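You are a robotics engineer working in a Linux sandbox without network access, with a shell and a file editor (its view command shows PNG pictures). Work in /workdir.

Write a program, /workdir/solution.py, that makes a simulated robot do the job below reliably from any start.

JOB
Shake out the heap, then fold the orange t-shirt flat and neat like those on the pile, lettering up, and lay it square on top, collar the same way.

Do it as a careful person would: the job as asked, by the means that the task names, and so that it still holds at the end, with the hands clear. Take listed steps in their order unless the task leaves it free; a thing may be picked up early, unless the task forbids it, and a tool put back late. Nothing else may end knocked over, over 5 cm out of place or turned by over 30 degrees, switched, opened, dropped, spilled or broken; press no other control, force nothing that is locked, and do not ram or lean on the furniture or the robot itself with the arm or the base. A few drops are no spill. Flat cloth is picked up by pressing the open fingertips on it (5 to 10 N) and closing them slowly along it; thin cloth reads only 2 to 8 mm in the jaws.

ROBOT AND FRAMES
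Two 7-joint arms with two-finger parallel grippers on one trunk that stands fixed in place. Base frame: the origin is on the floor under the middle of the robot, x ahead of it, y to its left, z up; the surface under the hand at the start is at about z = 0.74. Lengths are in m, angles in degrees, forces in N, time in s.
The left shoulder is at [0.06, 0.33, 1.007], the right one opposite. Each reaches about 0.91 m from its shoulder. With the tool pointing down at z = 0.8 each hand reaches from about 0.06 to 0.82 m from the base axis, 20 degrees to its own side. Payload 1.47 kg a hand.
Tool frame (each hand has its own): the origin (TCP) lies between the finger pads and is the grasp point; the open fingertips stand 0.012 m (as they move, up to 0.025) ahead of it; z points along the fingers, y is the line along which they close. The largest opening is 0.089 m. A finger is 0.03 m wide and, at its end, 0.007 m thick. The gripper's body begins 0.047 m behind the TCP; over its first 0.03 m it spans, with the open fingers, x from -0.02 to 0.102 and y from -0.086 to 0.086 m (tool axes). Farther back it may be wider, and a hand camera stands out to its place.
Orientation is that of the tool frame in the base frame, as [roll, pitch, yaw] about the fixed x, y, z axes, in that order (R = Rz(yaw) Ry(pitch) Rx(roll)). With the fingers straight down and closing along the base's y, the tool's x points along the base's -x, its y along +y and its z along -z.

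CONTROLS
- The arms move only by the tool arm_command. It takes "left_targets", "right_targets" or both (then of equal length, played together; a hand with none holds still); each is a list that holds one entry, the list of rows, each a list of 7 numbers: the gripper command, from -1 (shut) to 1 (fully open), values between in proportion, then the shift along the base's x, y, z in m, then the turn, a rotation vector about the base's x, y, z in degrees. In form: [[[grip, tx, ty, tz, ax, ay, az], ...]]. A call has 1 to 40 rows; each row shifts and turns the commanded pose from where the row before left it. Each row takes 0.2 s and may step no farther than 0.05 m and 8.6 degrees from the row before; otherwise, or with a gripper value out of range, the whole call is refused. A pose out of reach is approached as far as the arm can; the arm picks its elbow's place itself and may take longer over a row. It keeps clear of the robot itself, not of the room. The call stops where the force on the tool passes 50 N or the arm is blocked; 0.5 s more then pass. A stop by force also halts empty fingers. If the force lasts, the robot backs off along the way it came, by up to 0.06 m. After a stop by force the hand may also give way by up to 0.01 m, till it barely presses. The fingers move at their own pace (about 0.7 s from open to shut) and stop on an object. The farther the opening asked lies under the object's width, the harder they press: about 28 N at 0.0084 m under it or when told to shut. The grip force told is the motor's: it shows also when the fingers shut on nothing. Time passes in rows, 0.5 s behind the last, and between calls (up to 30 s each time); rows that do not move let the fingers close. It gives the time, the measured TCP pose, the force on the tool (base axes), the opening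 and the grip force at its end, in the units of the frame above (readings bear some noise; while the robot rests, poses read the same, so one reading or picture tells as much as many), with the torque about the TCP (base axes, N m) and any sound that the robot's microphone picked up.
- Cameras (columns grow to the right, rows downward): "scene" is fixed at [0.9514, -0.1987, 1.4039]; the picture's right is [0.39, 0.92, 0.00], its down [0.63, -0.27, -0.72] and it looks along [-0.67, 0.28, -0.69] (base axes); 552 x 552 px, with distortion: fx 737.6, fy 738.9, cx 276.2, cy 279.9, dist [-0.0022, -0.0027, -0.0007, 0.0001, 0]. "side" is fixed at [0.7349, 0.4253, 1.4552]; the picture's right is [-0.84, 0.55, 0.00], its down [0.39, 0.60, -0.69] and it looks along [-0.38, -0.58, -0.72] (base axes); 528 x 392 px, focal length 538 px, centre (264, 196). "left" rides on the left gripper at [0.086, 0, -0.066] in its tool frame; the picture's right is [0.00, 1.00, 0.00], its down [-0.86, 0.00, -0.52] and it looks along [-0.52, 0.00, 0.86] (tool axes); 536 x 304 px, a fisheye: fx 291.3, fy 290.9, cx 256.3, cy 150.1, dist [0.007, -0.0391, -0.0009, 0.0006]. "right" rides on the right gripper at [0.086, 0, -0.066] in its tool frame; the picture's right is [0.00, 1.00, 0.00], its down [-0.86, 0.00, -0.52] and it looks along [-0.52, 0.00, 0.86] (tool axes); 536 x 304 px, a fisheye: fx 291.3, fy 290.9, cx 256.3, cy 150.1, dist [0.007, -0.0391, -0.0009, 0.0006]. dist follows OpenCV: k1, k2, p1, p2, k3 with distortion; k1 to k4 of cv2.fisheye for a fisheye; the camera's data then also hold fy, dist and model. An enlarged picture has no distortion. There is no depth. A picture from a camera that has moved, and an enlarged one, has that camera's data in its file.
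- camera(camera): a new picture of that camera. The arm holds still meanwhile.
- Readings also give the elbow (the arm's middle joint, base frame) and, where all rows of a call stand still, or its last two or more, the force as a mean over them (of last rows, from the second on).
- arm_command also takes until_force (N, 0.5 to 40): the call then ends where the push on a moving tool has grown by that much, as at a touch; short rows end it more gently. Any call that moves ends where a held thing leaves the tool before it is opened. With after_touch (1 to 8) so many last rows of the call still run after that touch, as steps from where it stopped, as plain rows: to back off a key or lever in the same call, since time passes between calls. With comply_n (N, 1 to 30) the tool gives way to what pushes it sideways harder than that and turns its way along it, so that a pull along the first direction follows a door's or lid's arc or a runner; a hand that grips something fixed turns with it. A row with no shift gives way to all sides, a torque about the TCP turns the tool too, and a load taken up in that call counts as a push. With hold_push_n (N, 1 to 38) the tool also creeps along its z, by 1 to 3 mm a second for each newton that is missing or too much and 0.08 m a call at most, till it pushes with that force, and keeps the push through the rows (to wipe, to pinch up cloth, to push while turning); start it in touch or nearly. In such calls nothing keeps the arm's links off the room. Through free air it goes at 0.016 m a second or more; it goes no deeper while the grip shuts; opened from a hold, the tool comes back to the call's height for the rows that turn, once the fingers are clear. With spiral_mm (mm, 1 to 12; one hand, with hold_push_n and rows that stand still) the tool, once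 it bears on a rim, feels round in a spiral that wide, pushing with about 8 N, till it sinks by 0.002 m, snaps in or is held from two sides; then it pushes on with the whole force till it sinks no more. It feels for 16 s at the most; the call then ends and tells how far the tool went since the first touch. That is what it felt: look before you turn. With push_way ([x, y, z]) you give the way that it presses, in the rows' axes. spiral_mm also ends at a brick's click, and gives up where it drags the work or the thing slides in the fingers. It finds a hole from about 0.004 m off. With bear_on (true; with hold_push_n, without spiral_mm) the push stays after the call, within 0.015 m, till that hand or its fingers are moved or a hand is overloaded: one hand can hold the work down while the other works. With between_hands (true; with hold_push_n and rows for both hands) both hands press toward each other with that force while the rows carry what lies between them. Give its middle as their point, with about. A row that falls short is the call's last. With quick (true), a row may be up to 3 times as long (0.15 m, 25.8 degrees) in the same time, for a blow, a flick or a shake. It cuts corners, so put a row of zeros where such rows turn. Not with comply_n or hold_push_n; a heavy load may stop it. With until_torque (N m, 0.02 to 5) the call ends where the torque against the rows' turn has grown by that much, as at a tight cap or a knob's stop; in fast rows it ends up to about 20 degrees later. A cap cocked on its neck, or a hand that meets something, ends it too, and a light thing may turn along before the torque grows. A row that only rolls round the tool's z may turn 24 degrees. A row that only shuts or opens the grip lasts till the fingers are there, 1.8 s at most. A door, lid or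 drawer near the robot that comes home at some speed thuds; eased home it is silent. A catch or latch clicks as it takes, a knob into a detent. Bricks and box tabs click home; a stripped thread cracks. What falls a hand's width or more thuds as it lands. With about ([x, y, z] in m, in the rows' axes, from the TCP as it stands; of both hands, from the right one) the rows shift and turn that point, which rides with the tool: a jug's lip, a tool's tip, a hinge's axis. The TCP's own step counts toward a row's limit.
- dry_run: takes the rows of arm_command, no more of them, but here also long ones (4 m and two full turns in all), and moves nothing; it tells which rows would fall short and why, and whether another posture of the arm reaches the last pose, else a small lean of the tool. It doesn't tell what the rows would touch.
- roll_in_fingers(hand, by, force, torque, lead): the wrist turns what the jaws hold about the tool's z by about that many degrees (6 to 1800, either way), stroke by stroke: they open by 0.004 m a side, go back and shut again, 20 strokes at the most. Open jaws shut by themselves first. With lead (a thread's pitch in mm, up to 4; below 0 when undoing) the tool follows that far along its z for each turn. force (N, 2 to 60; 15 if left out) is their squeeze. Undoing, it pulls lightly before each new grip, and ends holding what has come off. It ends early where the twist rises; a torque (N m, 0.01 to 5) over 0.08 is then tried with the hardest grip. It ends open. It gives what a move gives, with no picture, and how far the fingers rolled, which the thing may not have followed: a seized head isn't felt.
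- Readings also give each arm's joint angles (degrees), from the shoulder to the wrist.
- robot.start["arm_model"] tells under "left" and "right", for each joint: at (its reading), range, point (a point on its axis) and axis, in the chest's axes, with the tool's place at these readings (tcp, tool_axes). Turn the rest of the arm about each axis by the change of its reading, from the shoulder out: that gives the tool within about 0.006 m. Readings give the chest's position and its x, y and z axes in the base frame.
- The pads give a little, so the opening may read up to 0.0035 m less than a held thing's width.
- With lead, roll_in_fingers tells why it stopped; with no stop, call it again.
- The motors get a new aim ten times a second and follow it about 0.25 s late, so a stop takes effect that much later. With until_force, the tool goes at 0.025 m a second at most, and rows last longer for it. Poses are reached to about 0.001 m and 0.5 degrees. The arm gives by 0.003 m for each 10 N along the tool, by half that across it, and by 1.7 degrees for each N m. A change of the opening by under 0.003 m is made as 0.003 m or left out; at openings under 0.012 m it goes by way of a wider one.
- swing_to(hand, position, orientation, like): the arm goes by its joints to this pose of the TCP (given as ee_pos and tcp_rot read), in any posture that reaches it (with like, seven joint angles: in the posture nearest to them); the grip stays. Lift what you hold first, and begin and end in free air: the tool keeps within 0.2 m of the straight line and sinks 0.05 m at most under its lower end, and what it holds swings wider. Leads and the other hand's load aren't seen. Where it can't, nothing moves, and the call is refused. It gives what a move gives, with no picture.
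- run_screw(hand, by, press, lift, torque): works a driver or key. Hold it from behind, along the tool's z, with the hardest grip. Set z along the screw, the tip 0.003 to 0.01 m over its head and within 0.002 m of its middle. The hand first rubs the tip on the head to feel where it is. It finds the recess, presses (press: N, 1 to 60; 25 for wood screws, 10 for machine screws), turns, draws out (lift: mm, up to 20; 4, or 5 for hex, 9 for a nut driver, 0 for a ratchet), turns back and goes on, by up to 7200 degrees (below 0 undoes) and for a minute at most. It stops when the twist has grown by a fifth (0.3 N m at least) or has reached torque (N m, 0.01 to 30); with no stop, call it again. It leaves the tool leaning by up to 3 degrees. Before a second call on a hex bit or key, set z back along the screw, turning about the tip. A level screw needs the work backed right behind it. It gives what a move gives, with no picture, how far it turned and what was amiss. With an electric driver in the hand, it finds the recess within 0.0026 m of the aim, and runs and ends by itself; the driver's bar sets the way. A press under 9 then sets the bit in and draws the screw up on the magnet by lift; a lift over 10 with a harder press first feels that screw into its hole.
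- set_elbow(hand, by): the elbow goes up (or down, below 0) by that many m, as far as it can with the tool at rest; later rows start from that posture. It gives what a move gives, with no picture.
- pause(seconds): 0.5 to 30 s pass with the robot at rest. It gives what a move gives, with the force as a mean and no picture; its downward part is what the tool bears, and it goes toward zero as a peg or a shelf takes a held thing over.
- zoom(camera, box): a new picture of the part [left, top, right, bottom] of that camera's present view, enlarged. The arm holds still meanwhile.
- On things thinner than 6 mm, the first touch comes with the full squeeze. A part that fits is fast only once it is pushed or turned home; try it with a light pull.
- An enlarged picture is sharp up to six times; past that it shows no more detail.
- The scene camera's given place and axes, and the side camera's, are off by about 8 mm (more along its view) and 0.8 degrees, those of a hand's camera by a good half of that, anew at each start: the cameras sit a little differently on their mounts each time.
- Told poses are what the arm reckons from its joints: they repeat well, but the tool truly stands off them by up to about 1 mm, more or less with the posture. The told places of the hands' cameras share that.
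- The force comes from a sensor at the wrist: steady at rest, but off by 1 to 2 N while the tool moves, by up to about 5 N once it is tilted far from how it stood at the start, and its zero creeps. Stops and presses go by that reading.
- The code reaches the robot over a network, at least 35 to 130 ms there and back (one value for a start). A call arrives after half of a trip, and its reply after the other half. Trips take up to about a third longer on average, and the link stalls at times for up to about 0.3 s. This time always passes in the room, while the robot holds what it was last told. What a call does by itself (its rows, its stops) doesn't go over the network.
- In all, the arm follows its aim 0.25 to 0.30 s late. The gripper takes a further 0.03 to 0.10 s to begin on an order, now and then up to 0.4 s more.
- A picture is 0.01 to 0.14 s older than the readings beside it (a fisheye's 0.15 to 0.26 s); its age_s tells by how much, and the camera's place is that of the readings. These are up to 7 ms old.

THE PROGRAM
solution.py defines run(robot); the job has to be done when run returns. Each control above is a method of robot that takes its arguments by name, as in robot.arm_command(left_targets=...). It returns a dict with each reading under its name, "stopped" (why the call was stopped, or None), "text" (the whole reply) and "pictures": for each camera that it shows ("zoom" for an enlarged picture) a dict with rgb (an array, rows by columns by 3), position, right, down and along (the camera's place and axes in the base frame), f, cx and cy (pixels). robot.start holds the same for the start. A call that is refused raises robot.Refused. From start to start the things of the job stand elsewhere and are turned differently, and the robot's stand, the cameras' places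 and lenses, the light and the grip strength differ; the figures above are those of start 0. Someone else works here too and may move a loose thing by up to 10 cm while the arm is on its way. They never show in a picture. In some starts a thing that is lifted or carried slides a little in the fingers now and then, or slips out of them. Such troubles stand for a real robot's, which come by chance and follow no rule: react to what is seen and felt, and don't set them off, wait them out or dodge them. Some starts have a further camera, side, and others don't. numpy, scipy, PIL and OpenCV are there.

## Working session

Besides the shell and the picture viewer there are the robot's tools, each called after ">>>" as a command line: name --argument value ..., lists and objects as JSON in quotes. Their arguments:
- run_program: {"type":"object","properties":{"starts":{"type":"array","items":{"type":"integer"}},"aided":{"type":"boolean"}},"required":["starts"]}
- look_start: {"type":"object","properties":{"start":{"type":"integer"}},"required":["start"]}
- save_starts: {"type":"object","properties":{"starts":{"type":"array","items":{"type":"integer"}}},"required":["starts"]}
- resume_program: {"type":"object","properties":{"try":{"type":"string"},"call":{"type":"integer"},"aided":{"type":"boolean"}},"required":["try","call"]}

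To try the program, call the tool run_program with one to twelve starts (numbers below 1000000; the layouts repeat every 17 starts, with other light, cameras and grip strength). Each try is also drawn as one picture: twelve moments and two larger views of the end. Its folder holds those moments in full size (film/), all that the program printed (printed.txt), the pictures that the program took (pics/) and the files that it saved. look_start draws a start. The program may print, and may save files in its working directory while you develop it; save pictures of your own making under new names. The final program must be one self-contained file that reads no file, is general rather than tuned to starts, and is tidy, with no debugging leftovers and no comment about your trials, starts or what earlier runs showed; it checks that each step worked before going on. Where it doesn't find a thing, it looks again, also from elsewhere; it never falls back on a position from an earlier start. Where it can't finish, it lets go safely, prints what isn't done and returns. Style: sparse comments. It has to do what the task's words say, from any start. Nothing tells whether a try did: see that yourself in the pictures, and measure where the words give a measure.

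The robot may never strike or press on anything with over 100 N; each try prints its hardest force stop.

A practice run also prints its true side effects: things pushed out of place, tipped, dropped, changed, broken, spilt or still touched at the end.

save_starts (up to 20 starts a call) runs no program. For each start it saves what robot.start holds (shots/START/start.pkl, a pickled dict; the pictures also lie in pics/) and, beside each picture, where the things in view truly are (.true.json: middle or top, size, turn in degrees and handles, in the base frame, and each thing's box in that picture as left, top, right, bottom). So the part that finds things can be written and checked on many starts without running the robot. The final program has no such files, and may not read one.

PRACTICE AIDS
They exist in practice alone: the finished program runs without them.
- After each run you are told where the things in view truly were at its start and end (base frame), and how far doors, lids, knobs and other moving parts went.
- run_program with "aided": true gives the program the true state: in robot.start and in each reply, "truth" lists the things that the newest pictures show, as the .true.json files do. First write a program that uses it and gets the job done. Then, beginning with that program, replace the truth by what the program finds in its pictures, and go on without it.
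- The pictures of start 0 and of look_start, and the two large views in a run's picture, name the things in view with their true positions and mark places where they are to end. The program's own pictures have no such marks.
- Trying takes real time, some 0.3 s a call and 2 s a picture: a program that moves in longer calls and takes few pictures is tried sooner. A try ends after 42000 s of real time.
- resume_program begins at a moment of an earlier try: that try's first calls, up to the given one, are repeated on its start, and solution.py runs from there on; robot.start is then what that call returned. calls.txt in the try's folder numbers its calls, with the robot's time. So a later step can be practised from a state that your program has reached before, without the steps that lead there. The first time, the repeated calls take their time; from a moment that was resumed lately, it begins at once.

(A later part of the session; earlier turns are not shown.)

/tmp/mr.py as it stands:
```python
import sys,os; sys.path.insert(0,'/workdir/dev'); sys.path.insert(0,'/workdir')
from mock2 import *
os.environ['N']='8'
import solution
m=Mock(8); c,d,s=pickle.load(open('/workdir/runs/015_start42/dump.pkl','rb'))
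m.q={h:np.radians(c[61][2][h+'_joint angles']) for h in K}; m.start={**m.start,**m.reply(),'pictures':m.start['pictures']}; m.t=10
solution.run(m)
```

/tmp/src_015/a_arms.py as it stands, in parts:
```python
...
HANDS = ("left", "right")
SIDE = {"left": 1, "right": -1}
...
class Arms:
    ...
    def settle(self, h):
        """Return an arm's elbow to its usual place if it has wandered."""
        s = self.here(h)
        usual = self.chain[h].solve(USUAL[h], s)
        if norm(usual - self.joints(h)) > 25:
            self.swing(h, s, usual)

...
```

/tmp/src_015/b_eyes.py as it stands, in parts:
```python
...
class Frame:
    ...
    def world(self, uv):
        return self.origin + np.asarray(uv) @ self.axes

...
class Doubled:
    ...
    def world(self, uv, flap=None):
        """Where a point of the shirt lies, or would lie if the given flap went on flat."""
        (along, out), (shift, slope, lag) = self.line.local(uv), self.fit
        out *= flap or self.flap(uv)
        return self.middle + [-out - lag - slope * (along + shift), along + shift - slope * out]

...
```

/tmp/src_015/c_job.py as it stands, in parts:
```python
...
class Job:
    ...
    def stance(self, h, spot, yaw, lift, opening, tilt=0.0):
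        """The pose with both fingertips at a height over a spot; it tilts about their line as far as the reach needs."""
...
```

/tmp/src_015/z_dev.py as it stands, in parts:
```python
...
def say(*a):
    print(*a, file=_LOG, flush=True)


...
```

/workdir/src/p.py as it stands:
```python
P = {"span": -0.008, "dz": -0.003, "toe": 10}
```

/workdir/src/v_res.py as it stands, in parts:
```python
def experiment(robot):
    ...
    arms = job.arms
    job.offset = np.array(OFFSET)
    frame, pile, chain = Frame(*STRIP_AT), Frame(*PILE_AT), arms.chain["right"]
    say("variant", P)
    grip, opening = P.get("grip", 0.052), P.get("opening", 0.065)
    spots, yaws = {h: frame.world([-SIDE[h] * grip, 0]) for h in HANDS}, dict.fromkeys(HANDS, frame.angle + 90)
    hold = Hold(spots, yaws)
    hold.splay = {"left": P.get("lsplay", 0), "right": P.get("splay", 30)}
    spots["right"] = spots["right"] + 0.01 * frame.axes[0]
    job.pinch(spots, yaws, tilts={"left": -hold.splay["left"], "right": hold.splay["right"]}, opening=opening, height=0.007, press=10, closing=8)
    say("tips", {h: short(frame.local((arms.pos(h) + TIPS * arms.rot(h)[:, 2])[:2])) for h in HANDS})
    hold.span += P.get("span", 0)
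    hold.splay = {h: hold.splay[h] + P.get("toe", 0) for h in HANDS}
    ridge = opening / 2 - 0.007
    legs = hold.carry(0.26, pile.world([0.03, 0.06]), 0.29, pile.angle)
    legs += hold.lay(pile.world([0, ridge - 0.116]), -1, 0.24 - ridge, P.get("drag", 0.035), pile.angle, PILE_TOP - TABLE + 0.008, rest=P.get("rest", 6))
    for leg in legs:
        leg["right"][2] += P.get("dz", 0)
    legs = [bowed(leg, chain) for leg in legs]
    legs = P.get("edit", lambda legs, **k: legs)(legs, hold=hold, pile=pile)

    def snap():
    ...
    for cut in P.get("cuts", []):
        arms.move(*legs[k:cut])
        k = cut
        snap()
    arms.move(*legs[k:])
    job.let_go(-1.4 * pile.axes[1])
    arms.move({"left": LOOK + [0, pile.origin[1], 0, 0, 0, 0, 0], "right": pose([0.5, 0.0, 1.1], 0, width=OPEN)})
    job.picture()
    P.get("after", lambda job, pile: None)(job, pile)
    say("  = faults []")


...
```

View /workdir/v/t.png

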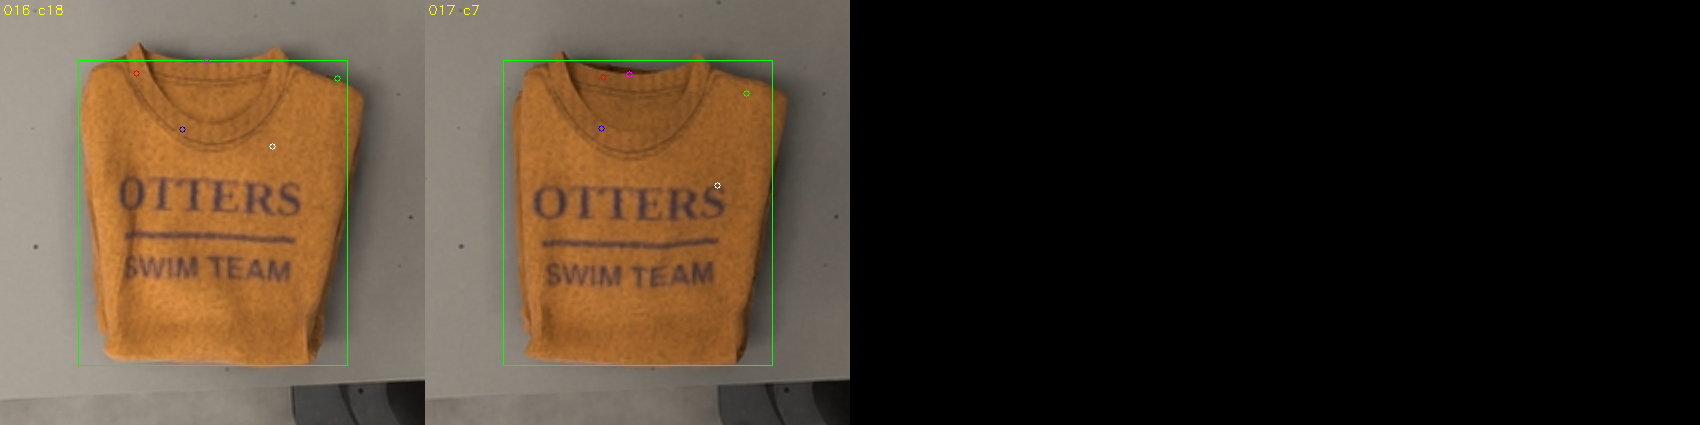

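```bash
cd /workdir; python - <<'E'
s=open('src/v_res.py').read()
s=s.replace('''    hold.splay = {h: hold.splay[h] + P.get("toe", 0) for h in HANDS}
''','''    hold.splay = {h: hold.splay[h] + P.get("toe", (0, 0))[h == "right"] for h in HANDS}
''')
s=s.replace('''    spots["right"] = spots["right"] + 0.01 * frame.axes[0]
''','''    spots["right"] = spots["right"] + (0.01 + P.get("rshift", 0)) * frame.axes[0]
''')
open('src/v_res.py','w').write(s)
E
echo 'P = {"span": -0.004, "dz": -0.003, "toe": (10, 22)}' > src/p.py; dev/build.sh z_dev.py v_res.py p.py; python /tmp/mr.py | cut -c1-160 | tail -16
```

```text
tips {'left': [-0.052, -0.0], 'right': [0.049, -0.0]}
[3 t=20.8] arm_command 27 {} 
    l p=[0.302, 0.409, 0.83] w=0.0040 f=[0, 0, 0] q=[-4, -28, -23, 166, -3, 44, 65] room 0.035
    r p=[0.296, 0.284, 0.825] w=0.0040 f=[0, 0, 0] q=[103, 40, -40, 110, 124, 33, -118] room 0.053 gap 0.135
    ! ELBOW row 10 [ 0.15 -0.28  1.31] [ 0.07 -0.2   1.28] [110.  19. -65. 109.  76.  34. -77.]
[4 t=22.6] arm_command 6 {} 
    l p=[0.247, 0.412, 0.94] w=0.0500 f=[0, 0, 0] q=[-12, -55, -18, 161, -6, 77, 67] room 0.051
    r p=[0.24, 0.287, 0.935] w=0.0500 f=[0, 0, 0] q=[112, 22, -40, 114, 106, 19, -103] room 0.001 gap 0.135
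[5 t=24.1] swing_to 0 {'hand': 'right'} 
    l p=[0.247, 0.412, 0.94] w=0.0500 f=[0, 0, 0] q=[-12, -55, -18, 161, -6, 77, 67] room 0.051
    r p=[0.24, 0.287, 0.935] w=0.0500 f=[0, 0, 0] q=[139, 47, -78, 117, 115, 44, -90] room 0.063 gap 0.135
[6 t=25.7] arm_command 5 {} 
    l p=[0.44, 0.35, 1.35] w=0.0890 f=[0, 0, 0] q=[25, -25, -16, 85, -11, 91, 6] room 0.128
    r p=[0.5, -0.0, 1.1] w=0.0890 f=[0, 0, 0] q=[88, 44, -90, 72, 46, 103, 11] room 0.067 gap 0.252
[7 t=25.7] zoom left []
  = faults []
```

>>> resume_program --try "015_start42" --call 62 --aided true

```text
start 42: the program ran to its end; ended at 163 s after 7 calls; force stops 0; side effects: none; picture: runs/018_start42/film.png
truly, at the start (base frame, m): orange t-shirt middle [0.527, 0.01, 0.775], its own corners (two of the hem, then the upper outer ends) [[0.446, 0.015, 0.742], [0.522, 0.033, 0.741], [0.544, -0.088, 0.741], [0.466, 0.083, 0.743]], the middle of its top edge [0.618, -0.043, 0.741], 17% lying open; folded orange t-shirt middle [0.39, 0.35, 0.771], turned -93.0 degrees; folded orange t-shirt middle [0.396, 0.349, 0.75], turned -95.0 degrees
truly, at the end (base frame, m): orange t-shirt middle [0.386, 0.348, 0.798], its own corners (two of the hem, then the upper outer ends) [[0.48, 0.392, 0.784], [0.447, 0.295, 0.795], [0.458, 0.383, 0.807], [0.423, 0.289, 0.807]], the middle of its top edge [0.503, 0.353, 0.783], 25% lying open
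```

```bash
cd /workdir; python dev/res.py 016 017 018
```

```text
016 variant {'span': -0.008, 'dz': -0.003, 'cuts': [1, -3, -1]}
   L [92, 95, 102, 104] R [87, 100, 112, 118] W [179, 195, 214, 222] v [-122, 133] neck [-5, 121] own [[-61, 112], [100, 107], [-25, 67], [47, 54]] quad [[89, -107], [120, 99], [-96, 114], [-85, -109]] top 0.819
017 variant {'span': -0.008, 'dz': -0.003, 'toe': 10}
   L [90, 95, 98, 100] R [87, 100, 110, 116] W [177, 194, 208, 216] v [-122, 127] neck [-7, 111] own [[-28, 109], [87, 96], [-30, 68], [64, 22]] quad [[80, -118], [118, 95], [-90, 112], [-88, -109]] top 0.819
018 variant {'span': -0.004, 'dz': -0.003, 'toe': (10, 22)}
   L [90, 95, 100, 104] R [87, 98, 106, 108] W [177, 192, 206, 212] v [-121, 127] neck [-9, 113] own [[-47, 88], [52, 60], [-37, 66], [59, 36]] quad [[80, -112], [110, 100], [-101, 111], [-79, -113]] top 0.819
```

View /workdir/v/t.png

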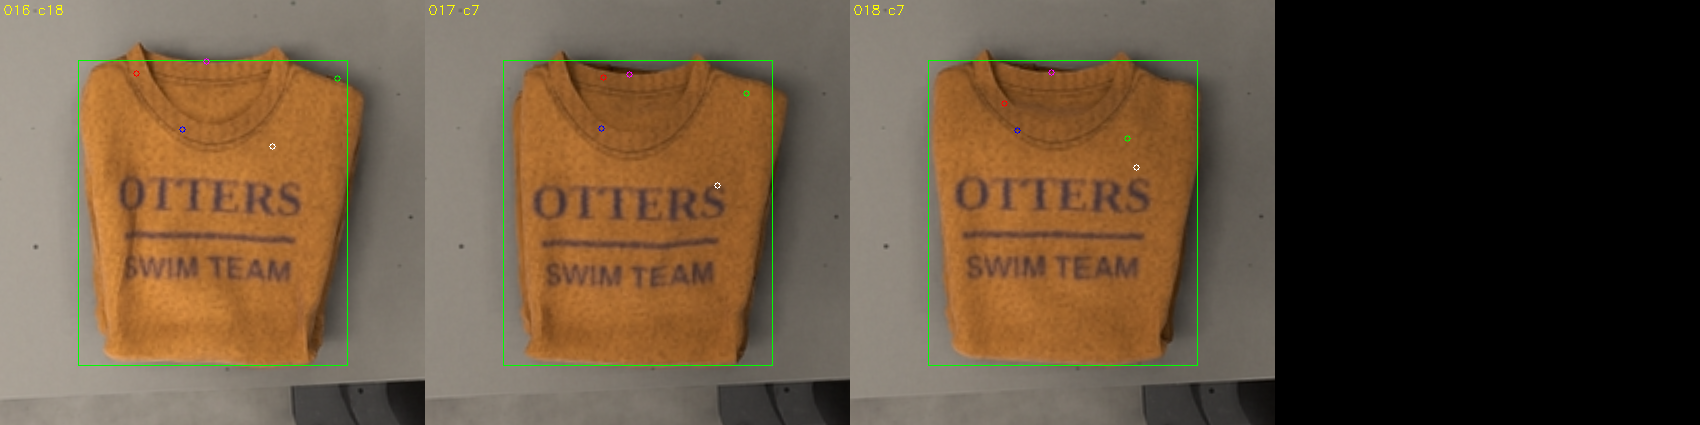

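```bash
cd /workdir; cut -c1-200 runs/018_start42/log.txt; cut -c1-200 runs/017_start42/log.txt | sed -n 9,30p
```

```text
variant {'span': -0.004, 'dz': -0.003, 'toe': (10, 22)}
> pinch {'left': [0.599, -0.048], 'right': [0.485, -0.048]} {'left': 0.146, 'right': 0.146}
[1 t=140.6] arm_command 8 {} 
    l p=[0.6, -0.048, 0.769] w=0.0649 f=[-0.4, -0.2, 0.2] q=[32, 51, 4, 74, -3, 55, 37] room 0.097
    r p=[0.486, -0.049, 0.77] w=0.0649 f=[0.4, -0.1, 0.4] q=[109, 55, -63, 130, 83, 20, -14] room 0.029 gap 0.069
[2 t=149.5] arm_command 10 {'hold_push_n': 10} 
    l p=[0.602, -0.05, 0.77] w=0.0088 f=[-0.7, 0.6, 9.9] q=[33, 51, 3, 74, -4, 54, 37] room 0.097
    r p=[0.491, -0.049, 0.772] w=0.0088 f=[-0.1, -1.6, 12.9] q=[108, 54, -62, 130, 84, 18, -15] room 0.025 gap 0.066
tips {'left': [-0.056, 0.002], 'right': [0.043, 0.001]}
[3 t=155.8] arm_command 27 {} 
    l p=[0.3, 0.411, 0.822] w=0.0076 f=[0.5, -0.6, 2.0] q=[-7, -26, -21, 167, 0, 42, 61] room 0.033
    r p=[0.294, 0.285, 0.82] w=0.0076 f=[1.8, 0.5, 1.8] q=[102, 40, -38, 109, 123, 33, -119] room 0.053 gap 0.136
[4 t=158.4] arm_command 6 {} 
    l p=[0.244, 0.414, 0.93] w=0.0496 f=[-0.4, -0.3, 0.5] q=[-15, -54, -16, 162, -5, 75, 64] room 0.047
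    r p=[0.237, 0.288, 0.929] w=0.0496 f=[0.6, -0.4, -0.2] q=[111, 23, -38, 114, 107, 19, -104] room 0.002 gap 0.135
[5 t=160.3] swing_to 0 {'hand': 'right'} 
    l p=[0.244, 0.414, 0.93] w=0.0496 f=[-0.4, -0.6, 0.5] q=[-15, -54, -16, 162, -5, 75, 64] room 0.047
    r p=[0.238, 0.288, 0.928] w=0.0496 f=[0.6, -0.3, -0.1] q=[138, 44, -74, 116, 115, 41, -92] room 0.066 gap 0.135
[6 t=162.8] arm_command 5 {} 
    l p=[0.439, 0.35, 1.35] w=0.0884 f=[-0.1, -0.2, 0.6] q=[21, -25, -14, 84, -9, 91, 4] room 0.128
    r p=[0.5, 0.002, 1.101] w=0.0888 f=[0.1, -0.1, 0.2] q=[88, 43, -89, 72, 44, 102, 12] room 0.063 gap 0.251
[7 t=162.8] zoom left [([[0.48, 0.392, 0.784], [0.447, 0.295, 0.795], [0.458, 0.383, 0.807], [0.423, 0.289, 0.807]], [0.503, 0.353, 0.783], 0.25)]
  = faults []
tips {'left': [-0.054, 0.002], 'right': [0.043, 0.001]}
[3 t=150.3] arm_command 26 {} 
    l p=[0.301, 0.409, 0.822] w=0.0076 f=[1.4, -1.0, 2.9] q=[-6, -26, -21, 167, 1, 43, 62] room 0.033
    r p=[0.294, 0.29, 0.821] w=0.0067 f=[0.8, 0.3, 2.3] q=[103, 41, -38, 105, 95, 28, -91] room 0.052 gap 0.112
[4 t=152.3] arm_command 6 {} 
    l p=[0.244, 0.412, 0.931] w=0.0496 f=[-0.8, -0.1, 0.8] q=[-14, -54, -16, 162, -5, 76, 65] room 0.046
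    r p=[0.238, 0.293, 0.93] w=0.0504 f=[0.8, -0.6, -0.3] q=[118, 27, -48, 111, 73, 25, -69] room 0.015 gap 0.111
[5 t=153.9] swing_to 0 {'hand': 'right'} 
    l p=[0.244, 0.412, 0.931] w=0.0496 f=[-0.6, -0.2, 0.8] q=[-14, -54, -16, 162, -5, 76, 65] room 0.047
    r p=[0.237, 0.292, 0.93] w=0.0504 f=[0.9, 0.1, 0.3] q=[132, 40, -69, 110, 88, 38, -73] room 0.053 gap 0.112
[6 t=156.4] arm_command 5 {} 
    l p=[0.44, 0.35, 1.35] w=0.0888 f=[-0.1, -0.2, 0.2] q=[22, -24, -14, 84, -9, 91, 4] room 0.126
    r p=[0.5, 0.002, 1.099] w=0.0884 f=[0.2, -0.6, 0.1] q=[88, 42, -87, 72, 43, 102, 12] room 0.061 gap 0.251
[7 t=156.4] zoom left [([[0.5, 0.372, 0.786], [0.481, 0.258, 0.794], [0.459, 0.376, 0.805], [0.409, 0.285, 0.795]], [0.501, 0.351, 0.784], 0.26)]
  = faults []
```

```bash
cd /workdir; python - <<'E'
s=open('src/v_res.py').read()
s=s.replace('''    spots["right"] = spots["right"] + (0.01 + P.get("rshift", 0)) * frame.axes[0]
''','''    spots["right"] = spots["right"] + (0.01 * min(1, hold.splay["right"] / 30) + P.get("rshift", 0)) * frame.axes[0]
''')
s=s.replace('''    P.get("after", lambda job, pile: None)(job, pile)
''','''    if P.get("probe"):
        arms.settle("right")
        for g, t in P["probe"]:
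            goal = {"left": job.stance("left", frame.world([-g, 0]), 0, 0.06, 0.065), "right": job.stance("right", frame.world([g + 0.01 * t / 30, 0]), 0, 0.06, 0.065, t)}
            rows = arms.rows(HANDS, [{h: goal[h] + [0.03 * SIDE[h], 0, 0.1, 0, 0, 0, 0] for h in HANDS}, goal], True)
            say("probe", g, t, len(rows["left"]), robot.r.dry_run(**{h + "_targets": [rows[h]] for h in HANDS})["text"][:400])
''')
open('src/v_res.py','w').write(s)
E
echo 'P = {"grip": 0.066, "splay": 17, "span": -0.002, "dz": -0.002, "toe": (15, 22)}' > src/p.py; dev/build.sh z_dev.py v_res.py p.py; python /tmp/mr.py | cut -c1-160 | tail -22
echo 'P = {"grip": 0.066, "splay": 17, "span": -0.002, "dz": -0.002, "toe": (15, 22), "probe": [(0.052, 30), (0.052, 24), (0.052, 18), (0.052, 10), (0.052, 0), (0.06, 15), (0.06, 5), (0.066, 0), (0.03, 0)]}' > src/p.py; dev/build.sh z_dev.py v_res.py p.py
```

```text
[1 t=12.2] arm_command 8 {} 
    l p=[0.613, -0.048, 0.767] w=0.0650 f=[0, 0, 0] q=[34, 53, 1, 71, -1, 56, 35] room 0.086
    r p=[0.481, -0.048, 0.769] w=0.0650 f=[0, 0, 0] q=[105, 53, -67, 127, 71, 36, -8] room 0.074 gap 0.034
[2 t=14.8] arm_command 10 {'hold_push_n': 10} 
    l p=[0.613, -0.048, 0.767] w=0.0040 f=[0, 0, 0] q=[34, 53, 1, 71, -1, 56, 35] room 0.086
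    r p=[0.481, -0.048, 0.769] w=0.0040 f=[0, 0, 0] q=[105, 53, -67, 127, 71, 36, -8] room 0.074 gap 0.034
tips {'left': [-0.066, -0.0], 'right': [0.058, 0.0]}
[3 t=20.6] arm_command 26 {} 
    l p=[0.303, 0.426, 0.83] w=0.0040 f=[0, 0, 0] q=[-7, -23, -25, 162, 4, 47, 54] room 0.047
    r p=[0.295, 0.274, 0.828] w=0.0040 f=[0, 0, 0] q=[105, 39, -41, 108, 95, 29, -92] room 0.050 gap 0.153
    ! ELBOW row 8 [ 0.12 -0.29  1.32] [ 0.04 -0.21  1.28] [124.  20. -81. 111.  53.  38. -51.]
[4 t=22.4] arm_command 6 {} 
    l p=[0.248, 0.429, 0.94] w=0.0500 f=[0, 0, 0] q=[-17, -48, -20, 158, -2, 77, 58] room 0.061
    r p=[0.239, 0.276, 0.938] w=0.0500 f=[0, 0, 0] q=[121, 24, -51, 114, 70, 25, -67] room 0.005 gap 0.153
[5 t=23.9] swing_to 0 {'hand': 'right'} 
    l p=[0.248, 0.429, 0.94] w=0.0500 f=[0, 0, 0] q=[-17, -48, -20, 158, -2, 77, 58] room 0.061
    r p=[0.239, 0.276, 0.938] w=0.0500 f=[0, 0, 0] q=[136, 40, -75, 113, 87, 41, -72] room 0.055 gap 0.153
[6 t=25.5] arm_command 5 {} 
    l p=[0.44, 0.35, 1.35] w=0.0890 f=[0, 0, 0] q=[18, -24, -12, 85, -8, 90, 3] room 0.128
    r p=[0.5, -0.0, 1.1] w=0.0890 f=[0, 0, 0] q=[88, 43, -89, 72, 44, 102, 11] room 0.063 gap 0.253
[7 t=25.5] zoom left []
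  = faults []
```

>>> resume_program --try "015_start42" --call 62 --aided true

```text
start 42: the program ran to its end; ended at 163 s after 16 calls; force stops 0; side effects: none; picture: runs/019_start42/film.png
truly, at the start (base frame, m): orange t-shirt middle [0.527, 0.01, 0.775], its own corners (two of the hem, then the upper outer ends) [[0.446, 0.015, 0.742], [0.522, 0.033, 0.741], [0.544, -0.088, 0.741], [0.466, 0.083, 0.743]], the middle of its top edge [0.618, -0.043, 0.741], 17% lying open; folded orange t-shirt middle [0.39, 0.35, 0.771], turned -93.0 degrees; folded orange t-shirt middle [0.396, 0.349, 0.75], turned -95.0 degrees
truly, at the end (base frame, m): orange t-shirt middle [0.385, 0.344, 0.793], its own corners (two of the hem, then the upper outer ends) [[0.499, 0.415, 0.786], [0.502, 0.256, 0.795], [0.432, 0.383, 0.792], [0.452, 0.307, 0.789]], the middle of its top edge [0.505, 0.308, 0.786], 29% lying open
```

```bash
cd /workdir; cut -c1-420 runs/019_start42/log.txt; python dev/res.py 016 017 018 019
```

```text
variant {'grip': 0.066, 'splay': 17, 'span': -0.002, 'dz': -0.002, 'toe': (15, 22), 'probe': [(0.052, 30), (0.052, 24), (0.052, 18), (0.052, 10), (0.052, 0), (0.06, 15), (0.06, 5), (0.066, 0), (0.03, 0)]}
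> pinch {'left': [0.613, -0.048], 'right': [0.475, -0.048]} {'left': 0.146, 'right': 0.146}
[1 t=139.9] arm_command 8 {} 
    l p=[0.617, -0.042, 0.769] w=0.0649 f=[-0.3, 11.4, 5.5] q=[30, 53, 4, 72, -2, 55, 33] room 0.090
    r p=[0.482, -0.058, 0.768] w=0.0651 f=[0.1, -12.7, -2.6] q=[104, 51, -67, 127, 72, 36, -8] room 0.078 gap 0.054
[2 t=149.1] arm_command 10 {'hold_push_n': 10} 
    l p=[0.615, -0.05, 0.769] w=0.0076 f=[-0.6, 0.9, 11.3] q=[34, 55, 2, 68, -4, 59, 38] room 0.077
    r p=[0.484, -0.048, 0.771] w=0.0071 f=[-0.2, -0.1, 9.9] q=[106, 53, -67, 127, 70, 33, -10] room 0.070 gap 0.031
tips {'left': [-0.068, 0.001], 'right': [0.054, -0.0]}
[3 t=155.2] arm_command 26 {} 
    l p=[0.301, 0.428, 0.823] w=0.0067 f=[0.3, -1.1, 0.5] q=[-9, -22, -23, 163, 6, 46, 52] room 0.046
    r p=[0.294, 0.273, 0.823] w=0.0067 f=[1.0, 1.2, 1.0] q=[105, 39, -41, 108, 94, 28, -91] room 0.051 gap 0.154
[4 t=157.2] arm_command 6 {} 
    l p=[0.245, 0.431, 0.932] w=0.0496 f=[-0.9, -0.9, 0.6] q=[-19, -47, -18, 159, -1, 76, 56] room 0.058
    r p=[0.237, 0.277, 0.933] w=0.0504 f=[0.2, 0.2, -0.4] q=[119, 24, -49, 114, 71, 24, -68] room 0.005 gap 0.154
[5 t=159.0] swing_to 0 {'hand': 'right'} 
    l p=[0.245, 0.431, 0.932] w=0.0496 f=[-0.8, -0.8, 0.7] q=[-19, -47, -18, 159, -1, 76, 56] room 0.058
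    r p=[0.237, 0.276, 0.933] w=0.0504 f=[0.5, -0.1, -0.2] q=[134, 36, -70, 113, 84, 36, -72] room 0.042 gap 0.155
[6 t=161.4] arm_command 5 {} 
    l p=[0.44, 0.351, 1.35] w=0.0888 f=[0.3, -0.4, 0.5] q=[16, -24, -12, 85, -7, 90, 3] room 0.128
    r p=[0.498, 0.002, 1.1] w=0.0888 f=[0.3, -0.5, -0.1] q=[88, 41, -86, 72, 42, 101, 12] room 0.058 gap 0.254
[7 t=161.4] zoom left [([[0.499, 0.415, 0.786], [0.502, 0.256, 0.795], [0.432, 0.383, 0.792], [0.452, 0.307, 0.789]], [0.505, 0.308, 0.786], 0.29)]
probe 0.052 30 8 every row is in reach
probe 0.052 24 8 every row is in reach
probe 0.052 18 8 every row is in reach
probe 0.052 10 8 every row is in reach
probe 0.052 0 8 left hand would fall short: row 8 (row 8: the arm would meet the other arm; short by 0.02 m and 0.0 degrees; no clear posture reaches the last pose from here; it does with the tool turned by [-11.0, -11.0, 0.0] degrees about the base axes)
right hand would fall short: row 8 (row 8: the arm would meet the other arm; short by 0.02 m and 0.0 degrees; another posture of the arm reaches the last pose)
probe 0.06 15 8 every row is in reach
probe 0.06 5 8 every row is in reach
probe 0.066 0 8 every row is in reach
probe 0.03 0 8 left hand would fall short: row 6 (row 6: the arm would meet the other arm; short by 0.012 m and 0.0 degrees; no clear posture reaches the last pose from here; it does with the tool turned by [-11.0, -11.0, 0.0] degrees about the base axes)
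  = faults []
016 variant {'span': -0.008, 'dz': -0.003, 'cuts': [1, -3, -1]}
   L [92, 95, 102, 104] R [87, 100, 112, 118] W [179, 195, 214, 222] v [-122, 133] neck [-5, 121] own [[-61, 112], [100, 107], [-25, 67], [47, 54]] quad [[89, -107], [120, 99], [-96, 114], [-85, -109]] top 0.819
017 variant {'span': -0.008, 'dz': -0.003, 'toe': 10}
   L [90, 95, 98, 100] R [87, 100, 110, 116] W [177, 194, 208, 216] v [-122, 127] neck [-7, 111] own [[-28, 109], [87, 96], [-30, 68], [64, 22]] quad [[80, -118], [118, 95], [-90, 112], [-88, -109]] top 0.819
018 variant {'span': -0.004, 'dz': -0.003, 'toe': (10, 22)}
   L [90, 95, 100, 104] R [87, 98, 106, 108] W [177, 192, 206, 212] v [-121, 127] neck [-9, 113] own [[-47, 88], [52, 60], [-37, 66], [59, 36]] quad [[80, -112], [110, 100], [-101, 111], [-79, -113]] top 0.819
019 variant {'grip': 0.066, 'splay': 17, 'span': -0.002, 'dz': -0.002, 'toe': (15, 22), 'probe': [(0.052, 30), (0.052, 24), (0.052, 18), (0.052, 10), (0.052, 0), (0.06, 15), (0.06, 5), (0.066, 0), (0.03, 
   L [90, 97, 108, 112] R [93, 108, 122, 128] W [183, 204, 230, 240] v [-124, 134] neck [36, 117] own [[-71, 105], [88, 117], [-35, 40], [40, 64]] quad [[87, -121], [111, 111], [-117, 91], [-84, -111]] top 0.817
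```

View /workdir/v/t.png

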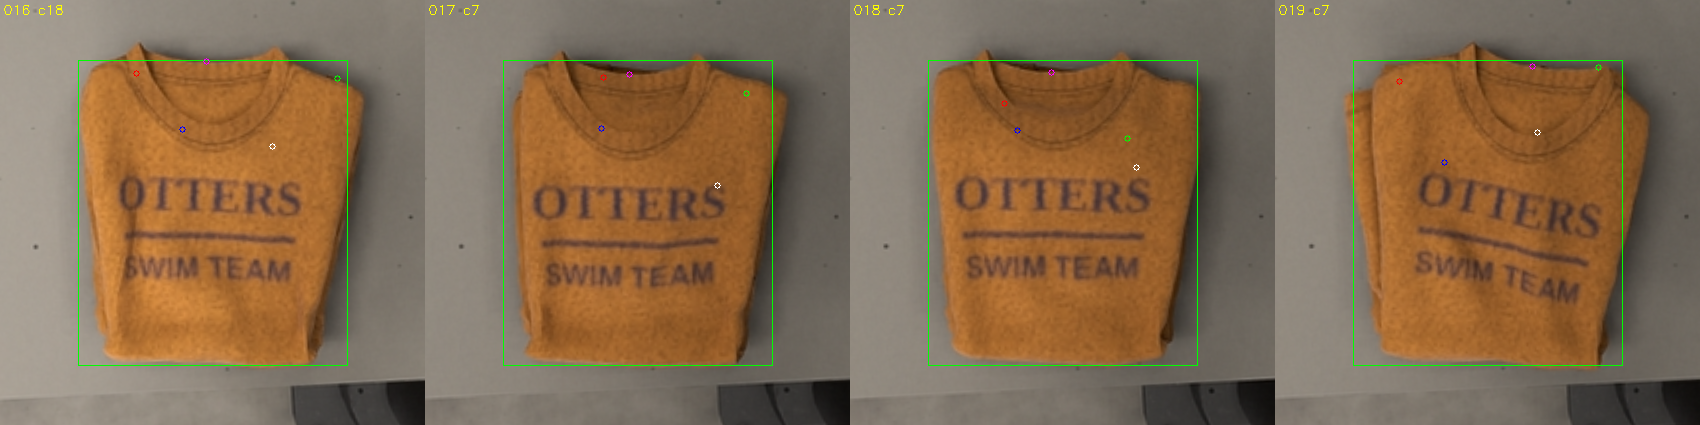

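```bash
cd /workdir; for f in runs/01[125]_start*/log.txt; do awk -v f=$f '/> stack/{s=1} s&&/> pinch/{p=1} p&&/arm_command/{n++; getline a; getline b; match(a,/f=\[[^]]*\]/); A=substr(a,RSTART,RLENGTH); match(b,/f=\[[^]]*\]/); out=out " " A substr(b,RSTART,RLENGTH); if(n==2){print f, out; exit}}' $f; done | cut -c6-150; echo 'P = {"span": 0.004, "dz": -0.003, "toe": (14, 24)}' > src/p.py; dev/build.sh z_dev.py v_res.py p.py
```

```text
011_start0/log.txt  f=[-0.3, -0.2, -0.1]f=[0.1, -0.5, 0.1] f=[0.4, -0.7, 7.9]f=[0.2, -0.5, 7.6]
011_start1/log.txt  f=[-0.1, -0.2, 0.3]f=[0.3, -1.0, -0.2] f=[-0.2, -0.6, 9.6]f=[1.3, -0.8, 12.4]
011_start11/log.txt  f=[0.2, -0.6, 1.2]f=[-0.3, 0.4, 0.8] f=[-0.3, -0.3, 9.5]f=[-1.6, -1.5, 10.7]
011_start12/log.txt  f=[-0.7, -0.5, 0.7]f=[0.3, 0.4, 0.3] f=[1.1, -0.7, 7.7]f=[-0.8, 0.4, 8.0]
011_start14/log.txt  f=[-0.3, -0.4, 0.4]f=[0.3, -0.2, 0.6] f=[0.5, -0.3, 9.9]f=[2.1, 1.4, 11.4]
011_start15/log.txt  f=[-0.2, -0.4, 0.0]f=[-0.1, -0.2, 0.2] f=[-0.6, 0.0, 7.7]f=[-1.0, 0.2, 6.7]
011_start4/log.txt  f=[-1.0, 0.2, -0.4]f=[0.3, -0.1, 0.8] f=[-1.1, 0.8, 11.4]f=[0.6, 1.2, 9.1]
011_start7/log.txt  f=[0.0, -0.7, -0.2]f=[0.1, 0.2, 0.1] f=[-1.8, 1.2, 10.6]f=[0.6, 0.5, 11.6]
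011_start8/log.txt  f=[0.5, -0.9, 0.5]f=[0.6, -0.1, 1.1] f=[0.6, 0.0, 10.6]f=[0.9, 0.0, 11.1]
012_start18/log.txt  f=[-0.2, 0.0, 0.4]f=[0.2, -0.2, 0.4] f=[0.0, 1.2, 12.4]f=[0.3, -0.8, 9.9]
012_start19/log.txt  f=[-0.6, 0.6, 0.8]f=[-0.2, -0.2, 0.7] f=[0.3, 1.3, 11.4]f=[-0.8, 0.2, 9.3]
012_start20/log.txt  f=[0.2, 0.0, -0.5]f=[-0.3, -0.6, 1.2] f=[1.6, -0.3, 9.5]f=[0.7, -0.3, 11.1]
012_start22/log.txt  f=[-0.2, 0.1, 0.2]f=[0.2, 0.1, 0.7] f=[0.6, -0.1, 11.1]f=[-1.2, -0.5, 9.9]
012_start23/log.txt  f=[0.3, -0.8, 0.8]f=[-0.3, 0.6, 1.5] f=[0.5, -0.8, 9.4]f=[1.0, 0.4, 11.0]
012_start26/log.txt  f=[0.9, 0.4, 1.5]f=[-0.2, -0.4, 0.4] f=[-0.2, 1.0, 13.1]f=[-0.1, -1.0, 10.6]
012_start27/log.txt  f=[0.0, 0.1, 0.1]f=[0.1, 0.1, 0.7] f=[-1.5, 2.3, 12.9]f=[0.2, 0.0, 9.3]
012_start29/log.txt  f=[0.7, 0.8, 0.4]f=[-0.1, 0.3, 0.8] f=[0.9, 1.1, 10.7]f=[0.2, -0.3, 9.8]
012_start30/log.txt  f=[-0.3, 0.0, -0.2]f=[0.2, 0.7, 2.0] f=[0.4, -0.5, 9.6]f=[0.6, -1.7, 11.2]
012_start33/log.txt  f=[-0.2, 0.7, 1.4]f=[-0.2, 0.4, 1.0] f=[1.2, 0.7, 8.8]f=[0.6, 0.9, 11.7]
015_start34/log.txt  f=[-0.3, -0.1, 0.3]f=[0.1, -0.1, 1.0] f=[0.1, 0.4, 9.9]f=[0.4, -0.1, 12.1]
015_start36/log.txt  f=[0.3, 0.3, 1.4]f=[1.1, 0.2, -0.1] f=[-0.3, 0.5, 10.1]f=[0.4, -0.2, 11.9]
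015_start37/log.txt  f=[-0.2, -0.3, 0.7]f=[0.4, 0.2, -0.9] f=[0.7, 0.8, 10.3]f=[1.2, 1.1, 11.0]
015_start38/log.txt  f=[0.2, 0.0, 0.2]f=[-0.1, 1.7, 0.6] f=[1.1, 0.4, 9.8]f=[0.8, -0.3, 10.5]
015_start39/log.txt  f=[0.0, -0.4, 0.7]f=[0.5, -0.1, 0.5] f=[0.2, 0.8, 10.1]f=[0.7, 0.1, 12.0]
015_start40/log.txt  f=[0.8, -0.1, 1.8]f=[0.9, 0.0, 1.3] f=[0.6, 0.0, 10.1]f=[-0.2, 0.8, 13.9]
015_start42/log.txt  f=[-0.1, -0.5, 0.4]f=[0.4, -0.3, 0.1] f=[-0.1, -0.2, 9.7]f=[0.7, 0.2, 12.3]
015_start44/log.txt  f=[-0.4, 0.1, -0.1]f=[0.0, -0.2, 0.6] f=[-1.3, 0.8, 10.4]f=[0.3, -0.2, 11.2]
015_start46/log.txt  f=[0.0, -0.1, 0.8]f=[-0.1, 0.0, 0.9] f=[-0.6, 0.3, 9.9]f=[0.0, -1.0, 11.8]
015_start50/log.txt  f=[0.1, -0.2, 0.3]f=[0.0, -1.5, 0.9] f=[1.2, 0.2, 10.0]f=[1.0, 1.6, 10.4]
015_start52/log.txt  f=[0.1, 0.2, -0.5]f=[0.2, -0.4, 1.3] f=[-0.4, 1.0, 10.7]f=[0.3, -1.2, 11.6]
```

>>> resume_program --try "015_start42" --call 62 --aided true

```text
start 42: the program ran to its end; ended at 157 s after 7 calls; force stops 0; side effects: none; picture: runs/020_start42/film.png
truly, at the start (base frame, m): orange t-shirt middle [0.527, 0.01, 0.775], its own corners (two of the hem, then the upper outer ends) [[0.446, 0.015, 0.742], [0.522, 0.033, 0.741], [0.544, -0.088, 0.741], [0.466, 0.083, 0.743]], the middle of its top edge [0.618, -0.043, 0.741], 17% lying open; folded orange t-shirt middle [0.39, 0.35, 0.771], turned -93.0 degrees; folded orange t-shirt middle [0.396, 0.349, 0.75], turned -95.0 degrees
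truly, at the end (base frame, m): orange t-shirt middle [0.385, 0.351, 0.797], its own corners (two of the hem, then the upper outer ends) [[0.501, 0.378, 0.786], [0.463, 0.262, 0.806], [0.441, 0.404, 0.805], [0.423, 0.293, 0.803]], the middle of its top edge [0.51, 0.356, 0.783], 26% lying open
```

```bash
cd /workdir; cut -c1-200 runs/020_start42/log.txt | head -13; python dev/res.py 016 017 018 020
```

```text
variant {'span': 0.004, 'dz': -0.003, 'toe': (14, 24)}
> pinch {'left': [0.599, -0.048], 'right': [0.485, -0.048]} {'left': 0.146, 'right': 0.146}
[1 t=139.9] arm_command 8 {} 
    l p=[0.599, -0.049, 0.77] w=0.0649 f=[0.0, -0.7, 1.0] q=[32, 51, 4, 75, -3, 55, 37] room 0.099
    r p=[0.486, -0.049, 0.77] w=0.0649 f=[0.4, -0.1, 0.0] q=[109, 55, -63, 130, 83, 20, -14] room 0.029 gap 0.068
[2 t=144.1] arm_command 10 {'hold_push_n': 10} 
    l p=[0.601, -0.05, 0.77] w=0.0067 f=[-0.2, -0.1, 10.3] q=[33, 50, 4, 76, -3, 53, 37] room 0.101
    r p=[0.49, -0.049, 0.772] w=0.0067 f=[0.8, 0.2, 12.4] q=[108, 54, -62, 130, 84, 19, -15] room 0.026 gap 0.066
tips {'left': [-0.055, 0.002], 'right': [0.043, 0.0]}
[3 t=150.4] arm_command 25 {} 
    l p=[0.301, 0.416, 0.823] w=0.0063 f=[0.8, -1.6, 2.0] q=[-8, -23, -22, 164, 6, 45, 54] room 0.042
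    r p=[0.294, 0.28, 0.819] w=0.0061 f=[1.4, 1.1, 1.6] q=[109, 43, -46, 112, 129, 38, -119] room 0.062 gap 0.156
[4 t=153.0] arm_command 6 {} 
016 variant {'span': -0.008, 'dz': -0.003, 'cuts': [1, -3, -1]}
   L [92, 95, 102, 104] R [87, 100, 112, 118] W [179, 195, 214, 222] v [-122, 133] neck [-5, 121] own [[-61, 112], [100, 107], [-25, 67], [47, 54]] quad [[89, -107], [120, 99], [-96, 114], [-85, -109]] top 0.819
017 variant {'span': -0.008, 'dz': -0.003, 'toe': 10}
   L [90, 95, 98, 100] R [87, 100, 110, 116] W [177, 194, 208, 216] v [-122, 127] neck [-7, 111] own [[-28, 109], [87, 96], [-30, 68], [64, 22]] quad [[80, -118], [118, 95], [-90, 112], [-88, -109]] top 0.819
018 variant {'span': -0.004, 'dz': -0.003, 'toe': (10, 22)}
   L [90, 95, 100, 104] R [87, 98, 106, 108] W [177, 192, 206, 212] v [-121, 127] neck [-9, 113] own [[-47, 88], [52, 60], [-37, 66], [59, 36]] quad [[80, -112], [110, 100], [-101, 111], [-79, -113]] top 0.819
020 variant {'span': 0.004, 'dz': -0.003, 'toe': (14, 24)}
   L [90, 95, 100, 102] R [87, 98, 103, 100] W [177, 193, 203, 202] v [-120, 131] neck [-12, 120] own [[-34, 109], [84, 78], [-57, 48], [55, 36]] quad [[92, -105], [96, 107], [-102, 113], [-90, -106]] top 0.822
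```

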